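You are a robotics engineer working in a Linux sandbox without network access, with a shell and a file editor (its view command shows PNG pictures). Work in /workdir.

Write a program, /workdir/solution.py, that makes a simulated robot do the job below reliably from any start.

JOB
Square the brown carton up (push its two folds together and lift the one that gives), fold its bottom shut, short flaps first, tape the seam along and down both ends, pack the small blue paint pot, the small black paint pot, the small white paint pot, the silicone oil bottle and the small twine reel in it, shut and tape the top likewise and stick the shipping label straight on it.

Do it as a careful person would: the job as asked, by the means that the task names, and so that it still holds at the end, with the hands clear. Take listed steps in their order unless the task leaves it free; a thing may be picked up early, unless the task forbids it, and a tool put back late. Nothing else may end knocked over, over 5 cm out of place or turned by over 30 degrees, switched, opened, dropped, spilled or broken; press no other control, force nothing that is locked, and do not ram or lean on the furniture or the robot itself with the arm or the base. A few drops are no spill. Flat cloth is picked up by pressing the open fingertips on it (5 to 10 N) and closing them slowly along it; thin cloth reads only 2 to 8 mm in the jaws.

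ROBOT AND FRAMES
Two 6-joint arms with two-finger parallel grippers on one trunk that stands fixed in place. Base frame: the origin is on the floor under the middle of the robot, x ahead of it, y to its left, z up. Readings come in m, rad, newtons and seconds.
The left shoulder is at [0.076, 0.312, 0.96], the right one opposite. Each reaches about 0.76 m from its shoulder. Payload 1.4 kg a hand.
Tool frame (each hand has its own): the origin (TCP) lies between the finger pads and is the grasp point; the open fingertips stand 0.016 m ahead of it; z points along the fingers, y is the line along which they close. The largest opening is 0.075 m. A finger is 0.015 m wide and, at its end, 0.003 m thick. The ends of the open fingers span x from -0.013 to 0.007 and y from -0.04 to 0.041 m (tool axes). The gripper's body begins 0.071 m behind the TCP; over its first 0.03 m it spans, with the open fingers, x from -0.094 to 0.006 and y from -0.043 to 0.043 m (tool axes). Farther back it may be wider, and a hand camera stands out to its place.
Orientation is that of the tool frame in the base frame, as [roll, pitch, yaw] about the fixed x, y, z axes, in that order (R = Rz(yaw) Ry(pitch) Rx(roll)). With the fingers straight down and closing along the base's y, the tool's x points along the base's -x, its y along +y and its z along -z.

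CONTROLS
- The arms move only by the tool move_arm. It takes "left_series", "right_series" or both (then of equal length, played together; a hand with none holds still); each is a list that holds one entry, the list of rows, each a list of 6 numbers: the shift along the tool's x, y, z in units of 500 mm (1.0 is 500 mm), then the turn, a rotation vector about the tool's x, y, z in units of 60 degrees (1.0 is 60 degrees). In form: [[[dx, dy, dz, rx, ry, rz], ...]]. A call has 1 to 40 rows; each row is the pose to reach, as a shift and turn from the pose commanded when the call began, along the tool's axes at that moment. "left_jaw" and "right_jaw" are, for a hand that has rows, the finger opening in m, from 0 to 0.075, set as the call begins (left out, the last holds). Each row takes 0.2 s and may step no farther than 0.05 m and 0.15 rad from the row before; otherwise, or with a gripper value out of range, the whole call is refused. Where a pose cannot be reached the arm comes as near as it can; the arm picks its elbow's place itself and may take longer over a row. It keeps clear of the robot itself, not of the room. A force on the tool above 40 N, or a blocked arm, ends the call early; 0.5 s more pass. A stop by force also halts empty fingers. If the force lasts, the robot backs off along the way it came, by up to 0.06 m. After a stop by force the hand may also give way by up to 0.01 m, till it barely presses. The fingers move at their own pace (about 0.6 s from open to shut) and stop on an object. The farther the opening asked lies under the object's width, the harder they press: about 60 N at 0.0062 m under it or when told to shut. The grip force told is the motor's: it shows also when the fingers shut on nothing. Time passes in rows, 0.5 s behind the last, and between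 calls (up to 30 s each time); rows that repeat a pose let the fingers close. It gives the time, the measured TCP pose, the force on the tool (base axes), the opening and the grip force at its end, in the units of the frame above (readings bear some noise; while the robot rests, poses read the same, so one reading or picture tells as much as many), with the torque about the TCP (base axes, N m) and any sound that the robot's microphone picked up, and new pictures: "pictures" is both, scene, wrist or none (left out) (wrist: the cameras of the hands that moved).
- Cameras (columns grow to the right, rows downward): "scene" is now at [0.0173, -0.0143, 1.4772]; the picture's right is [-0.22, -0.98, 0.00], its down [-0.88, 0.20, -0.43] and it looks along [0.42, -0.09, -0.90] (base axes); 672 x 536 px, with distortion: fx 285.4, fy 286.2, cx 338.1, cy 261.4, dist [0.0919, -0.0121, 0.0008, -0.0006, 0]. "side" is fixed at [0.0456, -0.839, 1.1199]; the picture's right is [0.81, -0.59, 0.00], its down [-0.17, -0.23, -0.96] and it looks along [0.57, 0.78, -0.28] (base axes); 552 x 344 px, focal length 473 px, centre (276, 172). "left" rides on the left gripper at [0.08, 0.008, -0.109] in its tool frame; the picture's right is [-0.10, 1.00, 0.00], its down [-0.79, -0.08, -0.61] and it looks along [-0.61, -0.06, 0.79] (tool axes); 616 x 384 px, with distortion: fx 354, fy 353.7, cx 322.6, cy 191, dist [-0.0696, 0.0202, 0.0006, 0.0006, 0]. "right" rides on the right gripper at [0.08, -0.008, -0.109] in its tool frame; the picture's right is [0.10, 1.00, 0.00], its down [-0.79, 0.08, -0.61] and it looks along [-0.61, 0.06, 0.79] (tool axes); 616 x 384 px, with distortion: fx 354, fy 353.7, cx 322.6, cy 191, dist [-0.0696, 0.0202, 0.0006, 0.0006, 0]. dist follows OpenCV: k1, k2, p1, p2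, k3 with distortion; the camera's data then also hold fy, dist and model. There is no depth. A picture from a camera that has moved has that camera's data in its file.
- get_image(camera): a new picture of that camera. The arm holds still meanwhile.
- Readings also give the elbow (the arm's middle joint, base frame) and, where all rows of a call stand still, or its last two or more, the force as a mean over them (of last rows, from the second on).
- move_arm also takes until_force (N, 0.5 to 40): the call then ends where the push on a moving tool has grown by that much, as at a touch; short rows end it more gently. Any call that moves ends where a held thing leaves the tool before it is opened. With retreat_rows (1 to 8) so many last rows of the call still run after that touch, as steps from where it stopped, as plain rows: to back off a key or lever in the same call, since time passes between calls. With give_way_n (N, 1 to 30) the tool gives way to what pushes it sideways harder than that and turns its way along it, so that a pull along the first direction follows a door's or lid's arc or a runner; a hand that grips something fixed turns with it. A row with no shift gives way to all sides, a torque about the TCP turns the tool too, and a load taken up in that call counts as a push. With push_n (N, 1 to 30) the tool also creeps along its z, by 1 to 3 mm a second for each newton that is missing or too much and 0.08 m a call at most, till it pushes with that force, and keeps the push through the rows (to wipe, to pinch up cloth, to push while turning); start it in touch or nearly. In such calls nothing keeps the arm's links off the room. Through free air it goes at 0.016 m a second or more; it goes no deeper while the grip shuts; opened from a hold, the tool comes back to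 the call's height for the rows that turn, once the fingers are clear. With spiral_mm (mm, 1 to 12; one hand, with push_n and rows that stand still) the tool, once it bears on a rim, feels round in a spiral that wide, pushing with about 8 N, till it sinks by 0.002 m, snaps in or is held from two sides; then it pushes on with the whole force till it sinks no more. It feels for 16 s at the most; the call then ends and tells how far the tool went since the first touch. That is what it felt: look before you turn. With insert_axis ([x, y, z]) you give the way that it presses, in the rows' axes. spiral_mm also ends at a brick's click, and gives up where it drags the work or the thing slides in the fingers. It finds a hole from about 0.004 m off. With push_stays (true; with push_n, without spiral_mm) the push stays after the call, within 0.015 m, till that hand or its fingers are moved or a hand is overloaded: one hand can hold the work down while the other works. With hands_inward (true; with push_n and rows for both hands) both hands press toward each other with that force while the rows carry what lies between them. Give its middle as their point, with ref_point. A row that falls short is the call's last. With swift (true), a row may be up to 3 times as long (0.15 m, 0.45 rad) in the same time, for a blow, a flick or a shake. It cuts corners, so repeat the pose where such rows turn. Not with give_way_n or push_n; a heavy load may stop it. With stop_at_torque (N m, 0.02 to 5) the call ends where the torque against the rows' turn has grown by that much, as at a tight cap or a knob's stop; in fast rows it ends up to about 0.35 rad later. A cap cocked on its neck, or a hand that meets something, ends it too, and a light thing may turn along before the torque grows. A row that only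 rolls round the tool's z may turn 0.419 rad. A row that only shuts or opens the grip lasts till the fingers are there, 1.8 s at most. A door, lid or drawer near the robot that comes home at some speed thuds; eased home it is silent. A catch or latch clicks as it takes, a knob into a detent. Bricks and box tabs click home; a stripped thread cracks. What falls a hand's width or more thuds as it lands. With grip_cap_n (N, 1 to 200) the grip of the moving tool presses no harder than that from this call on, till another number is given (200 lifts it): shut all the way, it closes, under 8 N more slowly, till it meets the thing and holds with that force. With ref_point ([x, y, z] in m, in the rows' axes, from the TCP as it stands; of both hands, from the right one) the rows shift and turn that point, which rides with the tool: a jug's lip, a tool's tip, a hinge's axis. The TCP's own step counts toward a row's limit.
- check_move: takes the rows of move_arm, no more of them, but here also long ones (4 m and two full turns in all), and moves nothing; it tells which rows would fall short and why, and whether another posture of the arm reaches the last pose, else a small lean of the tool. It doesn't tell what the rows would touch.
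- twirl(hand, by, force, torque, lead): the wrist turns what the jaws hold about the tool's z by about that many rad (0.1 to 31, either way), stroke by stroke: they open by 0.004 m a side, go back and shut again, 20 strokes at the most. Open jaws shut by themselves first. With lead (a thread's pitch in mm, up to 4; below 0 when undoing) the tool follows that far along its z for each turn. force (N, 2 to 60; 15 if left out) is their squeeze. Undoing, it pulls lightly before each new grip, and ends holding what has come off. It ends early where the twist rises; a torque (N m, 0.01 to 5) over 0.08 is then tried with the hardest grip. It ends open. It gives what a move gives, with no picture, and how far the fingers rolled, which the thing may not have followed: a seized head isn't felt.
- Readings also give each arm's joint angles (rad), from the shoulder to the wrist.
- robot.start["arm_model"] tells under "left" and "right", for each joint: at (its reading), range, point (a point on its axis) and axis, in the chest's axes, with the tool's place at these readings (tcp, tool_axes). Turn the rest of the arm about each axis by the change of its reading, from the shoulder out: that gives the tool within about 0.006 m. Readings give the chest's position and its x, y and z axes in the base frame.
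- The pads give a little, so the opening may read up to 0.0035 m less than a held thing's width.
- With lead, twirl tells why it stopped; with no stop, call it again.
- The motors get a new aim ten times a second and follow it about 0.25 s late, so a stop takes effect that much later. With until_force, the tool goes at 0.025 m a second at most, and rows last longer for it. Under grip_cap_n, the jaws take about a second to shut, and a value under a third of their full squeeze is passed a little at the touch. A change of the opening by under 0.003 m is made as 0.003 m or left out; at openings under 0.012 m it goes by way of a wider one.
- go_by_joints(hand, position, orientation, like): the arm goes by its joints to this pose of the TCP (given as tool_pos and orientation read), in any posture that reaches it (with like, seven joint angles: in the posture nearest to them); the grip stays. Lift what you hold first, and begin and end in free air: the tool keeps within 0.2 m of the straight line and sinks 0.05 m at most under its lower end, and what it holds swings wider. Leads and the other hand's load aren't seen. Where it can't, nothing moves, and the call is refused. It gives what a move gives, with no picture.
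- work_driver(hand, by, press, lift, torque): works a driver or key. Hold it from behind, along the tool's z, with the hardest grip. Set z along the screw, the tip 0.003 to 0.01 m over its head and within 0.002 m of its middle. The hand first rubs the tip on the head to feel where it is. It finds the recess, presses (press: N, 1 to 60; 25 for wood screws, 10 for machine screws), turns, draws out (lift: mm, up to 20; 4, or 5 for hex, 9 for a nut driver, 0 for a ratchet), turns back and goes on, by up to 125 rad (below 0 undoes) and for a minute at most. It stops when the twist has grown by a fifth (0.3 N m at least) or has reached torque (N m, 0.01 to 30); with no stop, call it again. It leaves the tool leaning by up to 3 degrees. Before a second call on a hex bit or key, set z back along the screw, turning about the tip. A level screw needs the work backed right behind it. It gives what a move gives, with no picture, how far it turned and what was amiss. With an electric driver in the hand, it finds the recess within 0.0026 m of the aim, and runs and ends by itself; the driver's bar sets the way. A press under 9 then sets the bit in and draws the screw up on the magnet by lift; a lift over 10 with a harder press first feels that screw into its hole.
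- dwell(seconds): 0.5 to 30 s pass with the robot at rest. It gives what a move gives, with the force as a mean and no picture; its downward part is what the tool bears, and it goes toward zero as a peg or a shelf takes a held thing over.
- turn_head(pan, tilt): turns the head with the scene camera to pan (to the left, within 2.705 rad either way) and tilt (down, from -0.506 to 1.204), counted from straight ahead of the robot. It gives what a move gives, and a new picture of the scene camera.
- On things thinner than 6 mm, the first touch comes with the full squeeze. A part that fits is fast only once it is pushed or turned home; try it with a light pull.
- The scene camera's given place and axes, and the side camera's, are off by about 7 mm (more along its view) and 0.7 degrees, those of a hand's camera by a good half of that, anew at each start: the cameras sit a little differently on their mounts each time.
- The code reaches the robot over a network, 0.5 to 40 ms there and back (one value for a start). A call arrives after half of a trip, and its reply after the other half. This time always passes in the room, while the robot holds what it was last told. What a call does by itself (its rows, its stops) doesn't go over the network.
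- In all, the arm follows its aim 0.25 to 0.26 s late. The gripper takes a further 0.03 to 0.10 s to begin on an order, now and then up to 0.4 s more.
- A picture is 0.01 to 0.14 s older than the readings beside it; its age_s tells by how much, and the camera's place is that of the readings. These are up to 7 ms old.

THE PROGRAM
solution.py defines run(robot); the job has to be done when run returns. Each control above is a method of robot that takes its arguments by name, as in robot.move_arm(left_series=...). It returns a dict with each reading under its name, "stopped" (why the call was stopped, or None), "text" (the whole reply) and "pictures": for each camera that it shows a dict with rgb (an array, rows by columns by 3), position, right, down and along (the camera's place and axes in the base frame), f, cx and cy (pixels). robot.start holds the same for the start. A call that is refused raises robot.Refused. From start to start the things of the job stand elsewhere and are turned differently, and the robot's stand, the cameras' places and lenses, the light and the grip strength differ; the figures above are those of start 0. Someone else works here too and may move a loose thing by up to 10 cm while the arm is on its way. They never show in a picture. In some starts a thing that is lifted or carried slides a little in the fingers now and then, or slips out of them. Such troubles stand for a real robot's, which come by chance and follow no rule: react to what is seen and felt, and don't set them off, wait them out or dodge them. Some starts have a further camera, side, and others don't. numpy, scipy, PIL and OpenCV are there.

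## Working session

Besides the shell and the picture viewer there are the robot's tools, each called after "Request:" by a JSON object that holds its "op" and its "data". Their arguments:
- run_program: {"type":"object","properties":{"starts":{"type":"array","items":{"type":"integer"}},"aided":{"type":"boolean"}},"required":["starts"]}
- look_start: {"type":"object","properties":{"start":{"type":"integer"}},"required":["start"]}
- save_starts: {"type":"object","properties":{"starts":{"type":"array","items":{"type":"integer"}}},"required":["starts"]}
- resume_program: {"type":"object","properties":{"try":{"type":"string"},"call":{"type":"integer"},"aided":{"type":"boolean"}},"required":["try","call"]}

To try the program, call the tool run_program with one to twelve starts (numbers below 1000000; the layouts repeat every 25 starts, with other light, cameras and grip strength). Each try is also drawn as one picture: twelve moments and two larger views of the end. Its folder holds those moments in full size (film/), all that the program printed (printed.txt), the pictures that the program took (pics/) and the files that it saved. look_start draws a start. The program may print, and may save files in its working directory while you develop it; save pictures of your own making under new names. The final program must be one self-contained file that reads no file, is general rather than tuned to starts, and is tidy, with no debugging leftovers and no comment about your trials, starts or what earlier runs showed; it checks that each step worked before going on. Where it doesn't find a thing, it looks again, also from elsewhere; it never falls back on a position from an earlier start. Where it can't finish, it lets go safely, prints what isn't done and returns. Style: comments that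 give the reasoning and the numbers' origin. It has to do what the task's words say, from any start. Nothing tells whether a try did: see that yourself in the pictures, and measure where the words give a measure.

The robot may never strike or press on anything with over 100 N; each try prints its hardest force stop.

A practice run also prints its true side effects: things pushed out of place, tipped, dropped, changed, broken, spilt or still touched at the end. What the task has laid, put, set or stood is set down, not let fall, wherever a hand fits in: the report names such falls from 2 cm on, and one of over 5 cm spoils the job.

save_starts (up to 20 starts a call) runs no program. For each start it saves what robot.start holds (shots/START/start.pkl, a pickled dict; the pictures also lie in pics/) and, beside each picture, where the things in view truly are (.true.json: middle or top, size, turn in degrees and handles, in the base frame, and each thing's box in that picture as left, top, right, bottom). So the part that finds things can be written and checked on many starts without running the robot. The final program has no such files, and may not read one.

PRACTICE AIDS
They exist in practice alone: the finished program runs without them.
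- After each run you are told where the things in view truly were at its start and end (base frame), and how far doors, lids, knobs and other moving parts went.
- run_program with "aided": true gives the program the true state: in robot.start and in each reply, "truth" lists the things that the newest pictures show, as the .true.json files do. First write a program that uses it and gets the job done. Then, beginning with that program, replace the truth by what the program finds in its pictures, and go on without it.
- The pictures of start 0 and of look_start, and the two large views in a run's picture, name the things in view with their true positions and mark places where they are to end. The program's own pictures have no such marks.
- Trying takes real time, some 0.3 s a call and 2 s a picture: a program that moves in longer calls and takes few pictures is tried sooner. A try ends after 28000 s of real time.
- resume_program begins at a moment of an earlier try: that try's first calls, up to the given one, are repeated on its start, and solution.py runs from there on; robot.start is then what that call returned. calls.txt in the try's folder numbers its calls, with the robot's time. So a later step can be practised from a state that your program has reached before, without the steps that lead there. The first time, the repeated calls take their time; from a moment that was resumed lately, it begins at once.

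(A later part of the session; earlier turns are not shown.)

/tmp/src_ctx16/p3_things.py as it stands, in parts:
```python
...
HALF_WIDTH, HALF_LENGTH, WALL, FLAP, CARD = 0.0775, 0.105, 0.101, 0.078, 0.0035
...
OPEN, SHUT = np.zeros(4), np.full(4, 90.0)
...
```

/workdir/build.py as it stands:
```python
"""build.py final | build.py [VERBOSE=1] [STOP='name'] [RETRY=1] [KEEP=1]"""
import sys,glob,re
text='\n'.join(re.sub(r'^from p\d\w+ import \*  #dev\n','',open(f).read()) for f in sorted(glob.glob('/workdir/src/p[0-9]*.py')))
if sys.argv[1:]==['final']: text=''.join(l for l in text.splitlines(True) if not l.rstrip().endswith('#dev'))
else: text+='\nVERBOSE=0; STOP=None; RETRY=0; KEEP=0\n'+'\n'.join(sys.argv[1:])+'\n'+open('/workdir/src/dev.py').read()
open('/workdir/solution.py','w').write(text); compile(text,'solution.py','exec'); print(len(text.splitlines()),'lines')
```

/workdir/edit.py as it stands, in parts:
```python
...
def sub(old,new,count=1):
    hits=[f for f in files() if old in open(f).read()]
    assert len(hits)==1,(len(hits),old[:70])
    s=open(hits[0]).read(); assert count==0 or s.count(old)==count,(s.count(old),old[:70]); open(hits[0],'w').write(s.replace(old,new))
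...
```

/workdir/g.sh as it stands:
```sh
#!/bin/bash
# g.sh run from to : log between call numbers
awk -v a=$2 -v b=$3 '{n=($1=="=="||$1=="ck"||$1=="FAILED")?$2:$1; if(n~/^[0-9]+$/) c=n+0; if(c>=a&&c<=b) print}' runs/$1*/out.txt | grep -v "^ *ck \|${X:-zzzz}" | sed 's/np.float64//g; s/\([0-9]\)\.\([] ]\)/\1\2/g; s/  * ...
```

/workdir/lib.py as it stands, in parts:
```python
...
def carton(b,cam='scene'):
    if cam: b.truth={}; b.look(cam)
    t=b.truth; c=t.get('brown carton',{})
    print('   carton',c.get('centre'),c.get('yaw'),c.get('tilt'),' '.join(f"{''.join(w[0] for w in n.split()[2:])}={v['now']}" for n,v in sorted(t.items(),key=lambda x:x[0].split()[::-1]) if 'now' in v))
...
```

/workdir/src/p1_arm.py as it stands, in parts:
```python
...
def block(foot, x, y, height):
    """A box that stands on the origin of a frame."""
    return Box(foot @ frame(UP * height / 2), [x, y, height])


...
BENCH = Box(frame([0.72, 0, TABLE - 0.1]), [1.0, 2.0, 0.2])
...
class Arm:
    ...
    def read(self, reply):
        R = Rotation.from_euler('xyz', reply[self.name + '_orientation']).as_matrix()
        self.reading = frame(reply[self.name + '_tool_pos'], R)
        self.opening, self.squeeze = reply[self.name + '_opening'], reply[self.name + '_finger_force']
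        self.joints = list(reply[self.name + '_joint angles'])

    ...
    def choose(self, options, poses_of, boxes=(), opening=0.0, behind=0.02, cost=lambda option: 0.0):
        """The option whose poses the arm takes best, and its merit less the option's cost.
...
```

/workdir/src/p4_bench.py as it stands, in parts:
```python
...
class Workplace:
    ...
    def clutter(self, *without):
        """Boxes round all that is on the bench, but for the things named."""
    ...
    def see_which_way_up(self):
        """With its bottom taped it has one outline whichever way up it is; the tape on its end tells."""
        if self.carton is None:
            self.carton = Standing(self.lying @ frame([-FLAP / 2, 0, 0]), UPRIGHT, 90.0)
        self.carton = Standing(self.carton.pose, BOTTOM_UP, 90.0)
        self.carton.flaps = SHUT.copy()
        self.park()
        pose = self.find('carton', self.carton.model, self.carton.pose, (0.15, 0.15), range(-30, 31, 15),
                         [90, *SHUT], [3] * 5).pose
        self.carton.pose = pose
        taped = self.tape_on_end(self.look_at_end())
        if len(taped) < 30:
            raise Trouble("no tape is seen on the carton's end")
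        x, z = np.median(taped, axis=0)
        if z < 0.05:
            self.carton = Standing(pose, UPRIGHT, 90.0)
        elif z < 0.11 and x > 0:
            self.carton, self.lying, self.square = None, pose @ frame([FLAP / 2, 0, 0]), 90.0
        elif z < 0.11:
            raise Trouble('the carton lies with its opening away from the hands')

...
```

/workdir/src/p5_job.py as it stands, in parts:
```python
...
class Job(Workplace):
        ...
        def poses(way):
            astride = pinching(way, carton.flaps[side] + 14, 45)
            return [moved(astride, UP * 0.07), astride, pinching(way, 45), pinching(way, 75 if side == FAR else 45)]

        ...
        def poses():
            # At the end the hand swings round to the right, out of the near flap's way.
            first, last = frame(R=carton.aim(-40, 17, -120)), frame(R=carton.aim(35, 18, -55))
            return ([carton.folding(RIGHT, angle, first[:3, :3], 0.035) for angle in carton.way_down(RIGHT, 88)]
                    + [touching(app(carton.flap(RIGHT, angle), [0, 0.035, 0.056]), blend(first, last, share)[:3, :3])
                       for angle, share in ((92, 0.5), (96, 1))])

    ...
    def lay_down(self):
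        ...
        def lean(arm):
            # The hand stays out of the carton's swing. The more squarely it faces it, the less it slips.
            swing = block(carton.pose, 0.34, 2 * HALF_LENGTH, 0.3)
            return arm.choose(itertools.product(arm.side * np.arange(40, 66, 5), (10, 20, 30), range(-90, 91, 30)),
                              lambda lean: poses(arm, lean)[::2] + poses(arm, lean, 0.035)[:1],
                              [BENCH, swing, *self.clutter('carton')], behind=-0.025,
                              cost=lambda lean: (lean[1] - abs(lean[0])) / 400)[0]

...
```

Request:
{"op": "resume_program", "data": {"try": "120_start42", "call": 107, "aided": true}}

```text
start 42: the program ran to its end; ended at 407 s after 160 calls; force stops 0; side effects: none; picture: runs/121_start42/film.png
truly, at the start (base frame, m): small blue paint pot middle [0.447, -0.011, 0.776], turned 87.0 degrees; brown carton inside top [0.479, -0.235, 0.821], turned -87.0 degrees; small black paint pot middle [0.44, 0.066, 0.776], turned 95.0 degrees; small white paint pot middle [0.433, 0.144, 0.776], turned 103.0 degrees; silicone oil bottle middle [0.524, 0.029, 0.783], turned 95.0 degrees; small twine reel middle [0.516, 0.118, 0.772], turned -85.0 degrees; shipping label middle [0.666, 0.014, 0.815], turned -94.0 degrees; brown carton left bottom flap middle [0.436, -0.209, 0.748], turned to 0.0 degrees (shut 90.0, open 0.0); brown carton front bottom flap middle [0.434, -0.237, 0.742], turned to 0.0 degrees (shut 90.0, open 0.0); brown carton left wall middle [0.522, -0.205, 0.748], turned to 2.0 degrees (shut 90.0, open 0.0); brown carton back bottom flap middle [0.442, -0.392, 0.751], turned to 0.0 degrees (shut 90.0, open 0.0); brown carton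 right bottom flap middle [0.448, -0.419, 0.744], turned to -0.0 degrees (shut 90.0, open 0.0); brown carton back wall middle [0.532, -0.387, 0.751], turned to 178.0 degrees (shut 90.0, open 0.0); brown carton left top flap middle [0.609, -0.2, 0.748], turned to 0.0 degrees (shut 90.0, open 0.0); order board middle [0.482, 0.07, 0.743], turned 95.0 degrees; brown carton front top flap middle [0.614, -0.228, 0.742], turned to 0.0 degrees (shut 90.0, open 0.0)
truly, at the end (base frame, m): brown carton middle [0.388, -0.21, 0.865], turned -89.0 degrees; small blue paint pot middle [0.447, -0.011, 0.776], turned 87.0 degrees; brown carton inside top [0.466, -0.208, 0.912], turned -89.0 degrees; small black paint pot middle [0.44, 0.066, 0.776], turned 95.0 degrees; small white paint pot middle [0.433, 0.144, 0.776], turned 103.0 degrees; silicone oil bottle middle [0.524, 0.029, 0.783], turned 95.0 degrees; small twine reel middle [0.516, 0.118, 0.772], turned -85.0 degrees; shipping label middle [0.666, 0.014, 0.815], turned -94.0 degrees
truly, parts that move: brown carton left bottom flap turns from 90 (shut) to 0 (open) degrees: 0 at the start, 0 to 169.6 on the way, 94.9 at the end; brown carton front bottom flap turns from 90 (shut) to 0 (open) degrees: 0 at the start, -5.2 to 72.4 on the way, 39.1 at the end; brown carton left wall turns from 90 (shut) to 0 (open) degrees: 2 at the start, 2 to 135 on the way, 87.5 at the end; brown carton back bottom flap turns from 90 (shut) to 0 (open) degrees: 0 at the start, -30.4 to 76.1 on the way, 41.8 at the end; brown carton right bottom flap turns from 90 (shut) to 0 (open) degrees: -0 at the start, -0.2 to 172 on the way, 97.3 at the end; brown carton back wall turns from 90 (shut) to 0 (open) degrees: 178 at the start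, 45 to 178 on the way, 92.5 at the end; brown carton left top flap turns from 90 (shut) to 0 (open) degrees: 0 at the start, 0 to 1.8 on the way, 1.2 at the end; brown carton front top flap turns from 90 (shut) to 0 (open) degrees: 0 at the start, -7.6 to 4.2 on the way, -1.4 at the end
```

```bash
cd /workdir && W=200 ./g.sh 121_start42 100 175; python build.py VERBOSE=2 RETRY=1 "STOP=('pack the blue paint pot',)"; W=200 ./g.sh 120_start34 505 640 | grep -v "^ [0-9]* C "
```

```text
== 107 t212 (0s) fold the bottom flaps
 108 C [0.55 -0.21] 1 [76 0 1 -5 -1] 0.93 0.92 1.0 e 
 drag (30, -90) [0.343 0.047]
 109 C [0.55 -0.21] 1 [76 0 1 -6 -1] 0.92 0.92 1.0 e 
 111 C [0.55 -0.211] 1 [76 0 1 -6 -0] 0.93 0.89 1.0 e [-12 -3] bb=-9 lw=74
 SHORT 117 right hand out of reach, approached as far as the arm can row 1 (row 1: the arm can't take that pose from this posture; short by 0.0 m and 0.07 rad)
 122 UNSURE carton [0.473 -0.215] 4 [75 -0 -0 -7 -2] 0.77 0.87 5.0 e 
 122 C [0.482 -0.219] 3 [77 -1 -0 -8 -0] 0.97 0.93 0.9 e 
 way 1 (0, 90, (0.01)) [0.325 0.017]
 123 C [0.482 -0.218] 3 [77 -1 -0 -8 -0] 0.97 0.93 0.9 e 
 125 C [0.481 -0.218] 2 [77 -1 -0 -8 -0] 0.99 0.71 0.9 e [-13 -3] bb=-9 lw=77
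 lost 130 ['right'] 
 132 bent 3.8 r [-12 73 218] o4 F[-1 2 6]
 136 left r [-17 61 309] o69 F[-4 1 -2]
 137 C [0.478 -0.219] 1 [83 -0 22 -7 -0] 0.99 0.76 0.9 e [-12 -4] bb=-9 fb=-2 lb=21 lw=82
 139 C [0.478 -0.219] 1 [83 -0 22 -7 -0] 0.99 0.66 0.9 e [-12 -4] bb=-9 fb=-2 lb=21 lw=82
 147 56 r [-34 98 241] o75 F[0 1 5]
 156 128 r [-34 102 144] o75 F[-1 -2 3]
 lost 160 ['right'] 
 163 pinched 2.6 r [-41 100 138] o11 F[-0 0 -1]
 166 out r [-40 100 271] o60 F[0 0 -1]
 168 C [0.471 -0.215] 0 [87 0 95 -8 -1] 0.99 0.94 0.8 e 
 169 C [0.471 -0.215] 0 [87 0 95 -8 -1] 0.99 0.93 0.8 e 
 way 3 (20, -90, (-0.01)) [0.218 0.016]
 170 C [0.471 -0.215] 0 [87 1 95 -8 -1] 0.99 0.94 0.8 e 
 172 C [0.47 -0.214] 0 [87 1 95 -8 -1] 1.00 0.80 0.8 e [-13 -4] bb=-9 fb=-1 lb=124 lw=87
2626 lines
 end 182 [-0.08 -0.107 0.08] [0.024 -0.107 0.172] [0 -0.107 0.146]
 covered 1.0
== 512 t835 (744s) turn the carton over
 flip (np.int64(-65), 20, -30) (np.int64(60), 20, 90) [0.258 0.027] [0.125 0.024]
 521 flip l [-53 112 105] o0 F[2 7 0] r [-45 -110 106] o0 F[-0 -8 1]
 522 flip l [-57 113 101] o0 F[-0 8 -1] r [-41 -108 127] o0 F[-1 -7 0]
 523 flip l [-53 116 126] o0 F[-0 9 -1] r [-54 -106 136] o0 F[-0 -12 -1]
 524 flip l [-53 117 142] o0 F[2 8 -1] r [-61 -106 145] o0 F[-0 -10 -1]
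 525 flip l [-17 115 174] o0 F[-1 10 0] r [-30 -108 158] o0 F[-1 -8 0]
 526 flip l [6 113 158] o0 F[-2 10 -0] r [19 -110 170] o0 F[-2 -7 1]
 527 flip l [52 109 157] o0 F[-3 12 1] r [53 -110 153] o0 F[-2 -8 -0]
 528 flip l [82 108 155] o0 F[-0 9 0] r [78 -111 144] o0 F[-2 -7 1]
 529 flip l [77 110 111] o0 F[-2 9 0] r [79 -108 123] o0 F[-1 -7 0]
 end 197 [-0.08 -0.107 0] [0.024 -0.107 0.172] [-0.004 -0.107 0.144]
Could not turn the carton over: the carton has not come upright.
FAILED 536 ['turn_over:2374']
 end 177 [-0.024 -0.107 0.12] [0.024 -0.107 0.172] [0 -0.107 0.144]
 flaps [90 90 90 90] bb=90 fb=90 lb=94 rb=97 lw=88
 flip (np.int64(-65), 20, -30) (np.int64(55), 20, 90) [0.157 0.033] [0.178 0.014]
 556 flip l [-54 115 104] o0 F[-0 11 1] r [-45 -109 108] o0 F[-0 -10 2]
 557 flip l [-55 116 101] o0 F[-1 7 -2] r [-42 -107 122] o0 F[1 -6 -0]
 558 flip l [-54 119 126] o0 F[-0 7 -1] r [-52 -105 138] o0 F[1 -8 -0]
 559 flip l [-55 119 142] o0 F[-0 8 -2] r [-61 -106 144] o0 F[1 -9 -1]
 560 flip l [-16 117 171] o0 F[-1 9 -0] r [-29 -108 160] o0 F[-1 -10 -2]
 561 flip l [6 115 162] o0 F[-3 11 0] r [17 -109 169] o0 F[-0 -8 0]
 562 flip l [53 113 154] o0 F[-4 10 1] r [55 -111 152] o0 F[-1 -8 0]
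 563 flip l [80 111 147] o0 F[-2 9 1] r [77 -110 142] o0 F[-2 -8 -0]
 564 flip l [79 111 119] o0 F[-2 9 0] r [79 -109 125] o0 F[-3 -5 2]
 end 186 [-0.08 -0.107 0.06] [0.024 -0.107 0.172] [0 -0.107 0.144]
Could not turn the carton over: the carton has not come upright.
FAILED 571 ['turn_over:2374']
 end 178 [-0.024 -0.107 0.12] [0.028 -0.107 0.172] [0.004 -0.107 0.144]
 flaps [90 90 90 90] bb=90 fb=90 lb=93 rb=96 lw=88
 flip (np.int64(-65), 20, 0) (np.int64(40), 10, 0) [0.124 0.022] [0.131 0.018]
 591 flip l [-56 115 104] o0 F[-2 9 1] r [-47 -105 110] o0 F[1 -7 1]
 592 flip l [-47 118 108] o0 F[-1 8 -1] r [-46 -104 117] o0 F[1 -8 -3]
 593 flip l [-50 121 130] o0 F[-0 8 -2] r [-54 -101 139] o0 F[1 -7 -2]
 594 flip l [-57 122 146] o0 F[0 9 -2] r [-61 -99 148] o0 F[1 -8 -2]
 595 flip l [-28 115 172] o0 F[-2 8 0] r [-24 -106 160] o0 F[0 -8 -0]
 596 flip l [17 116 163] o0 F[-2 11 0] r [15 -105 166] o0 F[-1 -8 1]
 597 flip l [54 117 150] o0 F[-2 9 -0] r [58 -103 162] o0 F[-1 -9 2]
 598 flip l [77 117 141] o0 F[-3 11 -0] r [85 -103 155] o0 F[1 -7 3]
 599 flip l [78 117 125] o0 F[-2 9 0] r [73 -104 126] o0 F[-0 -8 2]
 end 170 [0.044 -0.107 0.048] [0.096 -0.107 0.096] [0.072 -0.107 0.072]
 tilt 54 [0.211 0.055]
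 615 tip 18 r [113 18 207] o3 F[0 -0 0]
 616 tip 24 r [-61 -2 212] o3 F[1 2 -0]
 617 tip 36 r [-14 -3 225] o3 F[-0 -1 1]
 619 up r [166 -2 148] o20 F[-3 -0 1]
 621 out r [167 0 198] o60 F[0 0 -1]
 624 SURE carton [0.45 -0.231] 5 [93 89 90 90 90] 0.73 0.86 0.9 e 
 625 SURE carton [0.451 -0.231] 5 [93 89 90 90 90] 0.74 0.86 0.9 e 
 627 SURE carton [0.452 -0.231] 5 [93 89 90 90 90] 0.74 0.86 0.8 e 
 629 SURE carton [0.45 -0.232] 5 [93 89 90 90 90] 0.72 0.85 0.9 e 
 end 184 [-0.024 -0.107 0] [0.024 -0.107 0.056] [0 -0.107 0.028]
== 632 t1063 (931s) pack the blue paint pot
 635 see blue paint pot [0.488 0.121] 2 1.00 0.84 1.8 e [-4 3] 0 
 635 see black paint pot [0.491 0.044] -1 1.00 0.84 1.8 e [-2 4] 0 
 635 see white paint pot [0.497 -0.035] 0 0.97 0.77 2.0 e [2 3] 0 
 635 see oil bottle [0.416 0.087] 0 0.94 0.62 2.1 e [4 4] 0 
 635 see twine reel [0.416 -0.004] 0 1.00 0.77 1.1 e [2 3] 0 
 relay [0.345 0.12 0.74] 57 [15] [(-0.02), (0.0)]
 637 see blue paint pot [0.488 0.121] 1 1.00 0.83 1.8 e [-4 3] 0 
 639 UNSURE blue paint pot [0.491 0.122] 0 0.26 0.50 2.5 e [-1 4] 0 
 640 see blue paint pot [0.488 0.122] 0 0.78 0.44 3.7 e [-4 4] 0 
 grasp left [0.664 0.015]
```

Request:
{"op": "resume_program", "data": {"try": "120_start34", "call": 512, "aided": true}}

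```text
start 34: the program ran to its end; ended at 1016 s after 114 calls; force stops 1, the hardest at 40 N; side effects: none; picture: runs/122_start34/film.png
truly, at the start (base frame, m): brown carton middle [0.49, -0.247, 0.742], turned -97.0 degrees; small blue paint pot middle [0.492, 0.118, 0.776], turned -97.0 degrees; brown carton inside top [0.446, -0.242, 0.821], turned -97.0 degrees; small black paint pot middle [0.493, 0.04, 0.776], turned -89.0 degrees; small white paint pot middle [0.495, -0.038, 0.776], turned -81.0 degrees; silicone oil bottle middle [0.412, 0.083, 0.783], turned -89.0 degrees; small twine reel middle [0.414, -0.007, 0.772], turned 91.0 degrees; shipping label middle [0.604, -0.026, 0.815], turned -94.0 degrees; brown carton left bottom flap middle [0.409, -0.209, 0.748], turned to 0.0 degrees (shut 90.0, open 0.0); brown carton front bottom flap middle [0.401, -0.236, 0.742], turned to 0.0 degrees (shut 90.0, open 0.0); brown carton back bottom flap middle [0.381, -0.389, 0.751], turned to 0.0 degrees (shut 90.0, open 0.0); brown carton left wall middle [0.494, -0.22, 0.748], turned to 2.0 degrees (shut 90.0, open 0.0); brown carton right bottom flap middle [0.381, -0.417, 0.744], turned to -0.0 degrees (shut 90.0, open 0.0); brown carton back wall middle [0.47, -0.401, 0.751], turned to 178.0 degrees (shut 90.0, open 0.0); brown carton right wall middle [0.467, -0.429, 0.744], turned to 2.0 degrees (shut 90.0, open 0.0); brown carton left top flap middle [0.579, -0.231, 0.748], turned to 0.0 degrees (shut 90.0, open 0.0)
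truly, at the end (base frame, m): brown carton middle [0.357, -0.245, 0.792], turned 94.0 degrees; small blue paint pot middle [0.492, 0.118, 0.776], turned -97.0 degrees; small black paint pot middle [0.493, 0.04, 0.776], turned -89.0 degrees; small white paint pot middle [0.495, -0.038, 0.776], turned -81.0 degrees; silicone oil bottle middle [0.412, 0.083, 0.783], turned -89.0 degrees; small twine reel middle [0.414, -0.007, 0.772], turned 91.0 degrees; shipping label middle [0.604, -0.026, 0.815], turned -94.0 degrees; red tape gun middle [0.326, -0.745, 0.769], turned 12.0 degrees
truly, parts that move: brown carton left bottom flap turns from 90 (shut) to 0 (open) degrees: 0 at the start, 0 to 172 on the way, 90.4 at the end; brown carton front bottom flap turns from 90 (shut) to 0 (open) degrees: 0 at the start, -7.9 to 90.4 on the way, 90.2 at the end; brown carton back bottom flap turns from 90 (shut) to 0 (open) degrees: 0 at the start, -28.9 to 90.5 on the way, 90.2 at the end; brown carton left wall turns from 90 (shut) to 0 (open) degrees: 2 at the start, 2 to 135 on the way, 87.6 at the end; brown carton right bottom flap turns from 90 (shut) to 0 (open) degrees: -0 at the start, -0 to 172 on the way, 95.6 at the end; brown carton back wall turns from 90 (shut) to 0 (open) degrees: 178 at the start, 45 to 178 on the way, 92.4 at the end; brown carton right wall turns from 90 (shut) to 0 (open) degrees: 2 at the start, 2 to 135 on the way, 87.6 at the end; brown carton left top flap turns from 90 (shut) to 0 (open) degrees: 0 at the start, -2.6 to 1.3 on the way, -0.7 at the end
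```

```bash
cd /workdir && W=220 ./g.sh 122_start34 505 640
```

```text
== 512 t835 (0s) turn the carton over
 513 C [0.452 -0.224] -2 [89 90 90 85 90] 0.97 0.81 0.6 e 
 flip (np.int64(-65), 20, -30) (np.int64(60), 20, 90) [0.263 0.027] [0.146 0.025]
 514 C [0.452 -0.224] -2 [89 90 90 84 89] 0.97 0.81 0.6 e 
 517 C [0.452 -0.225] -2 [89 90 90 84 89] 0.96 0.77 0.7 e [5 2] lb=94 rb=97 lw=88
 522 flip l [-54 113 103] o0 F[0 8 0] r [-47 -109 105] o0 F[0 -10 -0] lb=94 rb=97 bt=2 lw=88 c[0.526 -0.232 0.869] t90
 524 flip l [-59 113 100] o0 F[-1 6 -2] r [-41 -107 128] o0 F[1 -7 0] lb=94 rb=97 bt=2 lw=88 c[0.527 -0.222 0.88] t90
 526 flip l [-47 118 128] o0 F[0 7 -2] r [-53 -105 137] o0 F[1 -8 -1] bb=90 lb=94 rb=97 lw=88 c[0.525 -0.233 0.872] t80
 528 flip l [-46 117 155] o0 F[2 8 -1] r [-62 -106 141] o0 F[1 -9 -2] bb=90 lb=94 rb=97 lw=88 c[0.518 -0.238 0.867] t71
 530 flip l [-34 115 162] o0 F[-0 8 -0] r [-29 -108 159] o0 F[-0 -7 0] bb=90 lb=94 rb=97 lw=88 c[0.532 -0.228 0.85] t58
 532 flip l [-1 90 177] o0 F[-2 0 0] r [13 -83 171] o0 F[-2 1 1] bb=90 fb=90 lb=94 rb=97 lw=88 c[0.436 -0.21 0.869] t92
 534 flip l [44 81 156] o0 F[-2 1 1] r [53 -83 156] o0 F[-3 2 0] fb=90 lb=94 rb=97 lw=88 c[0.436 -0.21 0.869] t92
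 536 flip l [68 78 143] o0 F[-1 1 0] r [79 -81 144] o0 F[-3 2 1] fb=90 lb=94 rb=97 lw=88 c[0.436 -0.21 0.869] t92
 538 flip l [69 77 123] o0 F[-2 1 -1] r [80 -80 125] o0 F[-1 1 0] fb=90 lb=94 rb=97 lw=88 c[0.436 -0.21 0.869] t92
 542 C [0.362 -0.21] 4 [88 90 90 90 90] 0.96 0.92 0.6 e 
 end 187 [-0.076 -0.107 0.02] [0.024 -0.107 0.172] [0 -0.107 0.144]
Could not turn the carton over: the carton has not come upright.
FAILED 545 ['turn_over:2427']
 548 C [0.362 -0.21] 5 [88 90 90 90 90] 0.95 0.92 0.7 e 
 end 182 [-0.024 -0.107 0.12] [0.024 -0.107 0.172] [0 -0.107 0.146]
 552 C [0.362 -0.21] 5 [88 90 90 88 90] 0.95 0.92 0.6 e 
 flaps [90 90 90 90] bb=90 fb=90 lb=94 rb=97 bt=1 lw=88
 557 C [0.362 -0.21] 5 [88 90 90 88 90] 0.95 0.92 0.6 e 
 558 C [0.361 -0.21] 5 [88 90 90 86 90] 0.95 0.92 0.6 e 
 561 C [0.362 -0.21] 5 [88 90 90 86 90] 0.96 0.93 0.6 e [4 3] bb=90 fb=90 lb=94 rb=97 lw=88
 565 wrung l [-0 114 142] o0 F[-2 6 -0] r [14 -115 163] o0 F[-2 -5 0] bb=90 fb=90 lb=94 rb=97 lw=88 c[0.525 -0.222 0.873] t90
 569 C [0.452 -0.226] 8 [89 90 90 85 90] 0.98 0.80 0.6 e 
 flip (np.int64(-65), 20, -30) (np.int64(40), 10, 0) [0.124 0.037] [0.111 0.018]
 570 C [0.451 -0.226] 8 [89 90 90 83 89] 0.98 0.80 0.6 e 
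 573 C [0.451 -0.226] 8 [89 90 90 83 89] 0.96 0.77 0.7 e [5 3] lb=94 rb=97 lw=88
 578 flip l [-55 116 106] o0 F[-2 9 1] r [-48 -106 107] o0 F[2 -8 0] lb=94 rb=97 lw=88 c[0.526 -0.218 0.869] t90
 580 flip l [-54 117 103] o0 F[-2 8 -1] r [-43 -104 122] o0 F[2 -8 -1] lb=94 rb=97 lw=88 c[0.527 -0.213 0.876] t90
 582 flip l [-52 122 120] o0 F[-0 8 -1] r [-53 -100 138] o0 F[2 -7 -2] lb=94 rb=97 lw=88 c[0.523 -0.215 0.875] t82
 584 flip l [-53 121 142] o0 F[-1 10 -1] r [-63 -101 145] o0 F[0 -7 -1] bb=90 lb=94 rb=97 lw=88 c[0.512 -0.218 0.863] t71
 586 flip l [-28 118 160] o0 F[-1 9 -1] r [-25 -105 164] o0 F[1 -8 0] lb=94 rb=97 lw=88 c[0.533 -0.213 0.844] t54
 588 flip l [13 115 172] o0 F[-2 10 1] r [18 -107 167] o0 F[1 -8 2] lb=94 rb=97 lw=88 c[0.557 -0.21 0.823] t40
 590 flip l [55 115 155] o0 F[-2 10 0] r [58 -106 160] o0 F[0 -7 2] lb=94 rb=97 lw=88 c[0.577 -0.209 0.794] t26
 592 flip l [79 116 142] o0 F[-3 9 -0] r [69 -106 136] o0 F[-2 -7 -1] lb=93 rb=96 lw=88 c[0.539 -0.216 0.744] t1
 594 flip l [78 116 122] o0 F[-4 10 1] r [83 -105 136] o0 F[-3 -8 2] bb=90 lb=93 rb=96 lw=88 c[0.549 -0.216 0.742] t0
 598 C [0.503 -0.211] 8 [93 90 89 90 90] 0.78 0.78 0.8 e 
 end 167 [0.048 -0.107 0.048] [0.096 -0.107 0.096] [0.072 -0.107 0.072]
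 tilt 70 10 [0.125 0.038]
 602 C [0.549 -0.207] 9 [90] 0.94 0.81 0.8 e [0 9] 2 
 604 C [0.55 -0.208] 8 [91] 0.93 0.63 0.9 e [1 8] 1 bb=90 rb=96 lw=88
 611 tip r [129 10 197] o3 F[-1 0 -2] bb=90 rb=96 bt=-2 lw=88 c[0.541 -0.218 0.759] t20
 613 tip r [-60 -1 212] o3 F[0 2 -0] bb=90 bt=-1 lw=88 c[0.309 -0.246 0.769] t33
 615 tip r [-22 1 216] o3 F[0 -0 -1] bb=90 lw=88 c[0.312 -0.245 0.777] t44
 618 up r [165 -1 149] o20 F[-3 -1 2] bb=90 lw=88 c[0.359 -0.244 0.819] t100
 622 C [0.438 -0.231] 5 [92 1 1 -4 -3] 0.99 0.92 0.7 e 
 623 C [0.442 -0.233] 5 [93 90 90 90 90] 0.96 0.91 0.9 e 
 end 180 [-0.024 -0.107 0] [0.02 -0.107 0.056] [-0.002 -0.107 0.028]
== 626 t1016 (120s) pack the blue paint pot
```

```bash
cd /workdir && grep -H "slipped\|left the tool\|thud\|clatter" runs/1[0-2]*/out.txt runs/09*/out.txt | cut -c6-190 | head -40; for r in runs/11[5-9]* runs/120*; do echo -n "$(basename $r):$(grep -c '^==' $r/out.txt) "; done
```

```text
100_start26/out.txt:    heard 429 thud
100_start26/out.txt:Could not tape the first half of the bottom seam: a move was stopped in row 20 (right hand): the held thing left the tool; the commanded pose is now the measured one
100_start29/out.txt:Could not fold the bottom flaps: the flap has slipped past the fingers.
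100_start29/out.txt:Could not fold the bottom flaps: the flap has slipped past the fingers.
100_start32/out.txt:Could not fold the bottom flaps: the flap has slipped past the fingers.
117_start35/out.txt:Could not tape the second half of the bottom seam: a move ended early: stopped in row 7 (right hand): the held thing left the tool; the commanded pose is now the mea
120_start34/out.txt:Could not tape the first half of the bottom seam: a move ended early: stopped in row 10 (right hand): the held thing left the tool; the commanded pose is now the mea
120_start59/out.txt:    heard 565 thud
120_start59/out.txt:Could not tape the second half of the bottom seam: a move ended early: stopped in row 3 (right hand): the held thing left the tool; the commanded pose is now the mea
097_start1/out.txt:    lost 246 ['right'] stopped in row 3 (right hand): the held thing left the tool; the commanded pose is now the [array([-7., -4.,  3.]), array([0., 0., 0.])]
097_start1/out.txt:    lost 247 ['right'] stopped in row 3 (right hand): the held thing left the tool; the commanded pose is now the [array([-8., -4.,  3.]), array([0., 0., 0.])]
115_start32:8 116_start30:14 117_start26:19 117_start27:3 117_start28:22 117_start34:3 117_start35:8 117_start42:6 117_start44:3 117_start45:15 118_start42:2 119_start28:2 120_start26:22 120_start27:19 120_start28:22 120_start34:22 120_start35:9 120_start42:5 120_start44:10 120_start45:16 120_start53:22 120_start59:8 120_start61:22 120_start70:6 
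```

```bash
cd /workdir && W=220 ./g.sh 120_start34 270 345 | grep -v "^ [0-9]* C "; W=200 ./g.sh 120_start35 548 590
```

```text
 275 far r [26 -69 187] o3 F[-0 1 3]
 280 left r [10 -70 285] o33 F[0 1 -1]
== 282 t446 (408s) tape the first half of the bottom seam
 290 wrung l [34 115 156] o0 F[4 4 2] r [18 -115 148] o0 F[2 -5 0]
 bar lean (20, 55) [0.302 0.154]
 304 bar r [55 -55 193] o0 F[3 -0 10]
 314 held 39 l [0 67 191] o44 F[-2 4 9] r [45 -58 181] o0 F[1 -0 7]
 318 see tape gun [0.235 -0.768] 9 0.98 0.83 1.3 e 
 320 see tape gun [0.23 -0.77] 10 0.93 0.85 0.3 e [5 2 0] 1 
 lost 327 ['right'] 
Could not tape the first half of the bottom seam: a move ended early: stopped in row 10 (right hand): the held thing left the tool; the commanded pose is now the measured one.
FAILED 327 ['tape_half:2023', 'take_gun:1398', 'go:440', 'play:515']
 flaps [54 90 54 90] bb=53 fb=53 lb=94 rb=97
 bar lean (20, 55) [0.252 0.153]
== 550 t871 (801s) turn the carton over
 551 C [0.447 -0.22] 0 [89 90 90 87 90] 0.95 0.89 0.6 e 
 flip (np.int64(-65), 20, -30) (np.int64(55), 20, 90) [0.161 0.037] [0.153 0.02]
 552 C [0.447 -0.22] 0 [89 90 90 84 90] 0.96 0.89 0.6 e 
 555 C [0.447 -0.22] 0 [89 90 90 84 90] 0.96 0.84 0.6 e [-2 1] bb=90 lb=98 rb=94 lw=88
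 559 flip l [-50 109 106] o0 F[-1 7 3] r [-48 -109 103] o0 F[2 -7 1]
 560 flip l [-52 112 104] o0 F[-1 6 -1] r [-45 -107 116] o0 F[1 -6 1]
 561 flip l [-53 113 127] o0 F[-0 7 -1] r [-49 -106 139] o0 F[1 -8 -2]
 562 flip l [-55 114 145] o0 F[-0 7 -2] r [-61 -105 147] o0 F[1 -6 0]
 563 flip l [-21 112 172] o0 F[-1 8 -0] r [-28 -107 162] o0 F[-1 -9 -1]
 564 flip l [2 93 181] o0 F[-2 2 1] r [11 -84 169] o0 F[-1 2 0]
 565 flip l [47 87 158] o0 F[-3 2 1] r [54 -81 157] o0 F[-3 2 -0]
 566 flip l [77 84 156] o0 F[-2 2 1] r [80 -80 158] o0 F[-4 0 3]
 567 flip l [80 81 154] o0 F[-3 1 3] r [81 -80 158] o0 F[-5 -0 8]
 571 UNSURE carton [0.498 -0.113] 14 [91 90 90 90 90] 0.45 0.66 1.4 e 
 572 UNSURE carton [0.499 -0.112] 14 [91 90 90 90 90] 0.45 0.67 1.4 e 
 574 UNSURE carton [0.502 -0.113] 15 [91 90 90 90 90] 0.43 0.66 1.3 e 
 576 UNSURE carton [0.497 -0.112] 14 [92 90 90 90 90] 0.44 0.67 1.4 e 
Could not turn the carton over: the carton is not to be seen.
FAILED 576 ['turn_over:2369', 'see_which_way_up:1325', 'find:1227']
 SHORT 579 left hand out of reach, approached as far as the arm can row 7 (row 7: joint 4 at its end (1 is at the shoulder); short by 0.009 m and 0.0 rad)
 583 UNSURE carton [0.497 -0.112] 14 [91 90 90 90 90] 0.46 0.66 1.4 e 
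 584 UNSURE carton [0.498 -0.112] 14 [91 90 90 90 90] 0.46 0.66 1.4 e 
 586 UNSURE carton [0.487 -0.117] 29 [88 90 90 90 90] 0.43 0.67 1.3 e 
 588 UNSURE carton [0.496 -0.111] 14 [91 90 90 90 90] 0.44 0.66 1.5 e 
Could not turn the carton over: the carton is not to be seen.
FAILED 588 ['take_stock:2427', 'see_which_way_up:1325', 'find:1227']
```

```bash
cd /workdir && python3 - <<'EOF'
import glob,re
for f in sorted(glob.glob('runs/09*/out.txt')+glob.glob('runs/1*/out.txt')):
    L=open(f).read().replace('np.int64','').splitlines()
    for i,l in enumerate(L):
        if l.startswith('   flip ('):
            rows=[x for x in L[i+1:i+22] if re.match(r'\s+\d+ flip l',x)][:9]
            P=[[float(v) for g in re.findall(r'[lr] \[([^\]]*)\]',x)[:2] for v in g.split()] for x in rows]
            end=next((x for x in L[i+1:i+40] if x.startswith('   end') or 'Could' in x),'')
            m=re.findall(r'\[([^\]]*)\]',end); z=m[-1].split()[-1] if m else end[:30]
            print(f[5:-8],re.sub(r'[() ]','',l[8:].split('[')[0]),'z',z,' '.join(f'{p[2]:.0f}/{p[5]:.0f}' for p in P[1:7]),'w',' '.join(f'{p[1]-p[4]:.0f}' for p in P[4:7]))
EOF
```

```text
105_start26 -65,10,-6040,10,0 z 0.028  w 
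105_start30 -65,10,-6060,20,90 z 0.148  w 
105_start30 -65,20,-6055,20,90 z 0.148  w 
105_start30 -65,20,-6055,20,90 z 0.148  w 
105_start30 -60,10,-3055,20,90 z 0.144  w 
105_start32 -60,10,-6050,10,0 z 0.076  w 
116_start30 -50,10,-3060,20,90 z 0.08 142/170 144/146 146/146 w 
117_start26 -65,10,-6040,10,0 z 0.076  w 
117_start28 -55,10,-6060,20,0 z 0.144  w 
117_start28 -50,20,-6060,20,90 z 0.144  w 
117_start28 -50,20,-6055,20,90 z 0.144  w 
117_start28 -60,20,9040,10,0 z 0.028  w 
117_start45 -50,10,-6060,20,90 z 0.144  w 
117_start45 -65,20,-3040,10,0 z 0.028  w 
119_start28 -55,20,-6060,20,30 z 0.072 113/118 140/148 163/170 204/178 189/160 189/147 w 176 173 170
120_start26 -65,20,-6050,20,0 z 0.028 107/117 137/137 147/145 165/166 161/162 153/155 w 228 228 229
120_start27 -65,20,-6040,20,0 z 0.076 105/123 140/136 152/145 164/166 168/166 165/163 w 219 220 220
120_start28 -60,20,-6060,20,60 z 0.072 103/119 143/135 152/146 162/168 184/173 168/166 w 227 164 154
120_start34 -65,20,-3060,20,90 z 0.144 101/127 126/136 142/145 174/158 158/170 157/153 w 223 223 219
120_start34 -65,20,-3055,20,90 z 0.144 101/122 126/138 142/144 171/160 162/169 154/152 w 225 224 224
120_start34 -65,20,040,10,0 z 0.072 108/117 130/139 146/148 172/160 163/166 150/162 w 221 221 220
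120_start35 -65,20,-3055,20,90 z Could not turn the carton over 104/116 127/139 145/147 172/162 181/169 158/157 w 219 177 168
120_start44 -60,20,-6040,10,30 z 0.072 104/124 140/132 172/144 160/163 154/168 150/160 w 220 222 223
120_start45 -60,20,-6040,10,0 z 0.068 111/122 137/135 154/146 165/163 164/166 152/160 w 219 219 218
120_start53 -60,20,-6040,10,0 z 0.024 107/124 139/134 155/144 162/169 165/165 156/162 w 219 220 220
120_start61 -60,20,9045,10,0 z 0.068 114/115 138/139 155/147 157/165 165/165 153/157 w 221 222 223
122_start34 -65,20,-3060,20,90 z 0.144 100/128 128/137 155/141 162/159 177/171 156/156 w 223 173 164
122_start34 -65,20,-3040,10,0 z 0.072 103/122 120/138 142/145 160/164 172/167 155/160 w 223 222 221
```

```bash
cd /workdir && cat > /tmp/e.py <<'EOF'
from edit import *
sub('''            # The hand stays out of the carton's swing. The more squarely it faces it, the less it slips.
            swing = block(carton.pose, 0.34, 2 * HALF_LENGTH, 0.3)
            return arm.choose(itertools.product(arm.side * np.arange(40, 66, 5), (10, 20, 30), range(-90, 91, 30)),
                              lambda lean: poses(arm, lean)[::2] + poses(arm, lean, 0.035)[:1],
                              [BENCH, swing, *self.clutter('carton')], behind=-0.025,
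                              cost=lambda lean: (lean[1] - abs(lean[0])) / 400)[0]''',
'''            # The hand stays out of the carton's swing. The right one meets the wall at a slant, with
            # one corner of a fingertip, about which the carton can turn without walking off.
            swing = block(carton.pose, 0.34, 2 * HALF_LENGTH, 0.3)
            leans = (((40, 45, 50), (10, 20), (0, 30)) if arm is self.right else
                     (range(-65, -39, 5), (10, 20, 30), range(-90, 91, 30)))
            return arm.choose(itertools.product(*leans),
                              lambda lean: poses(arm, lean)[::2] + poses(arm, lean, 0.035)[:1],
                              [BENCH, swing, *self.clutter('carton')], behind=-0.025,
                              cost=lambda lean: (lean[0] + lean[1]) / 400)[0]''')
sub("(0.15, 0.15), range(-30, 31, 15),\n                         [90, *SHUT], [3] * 5).pose","(0.15, 0.15), range(-75, 91, 15),\n                         [90, *SHUT], [3] * 5).pose")
EOF
PYTHONPATH=. python /tmp/e.py && python build.py VERBOSE=1 RETRY=1
```

```text
2628 lines
```

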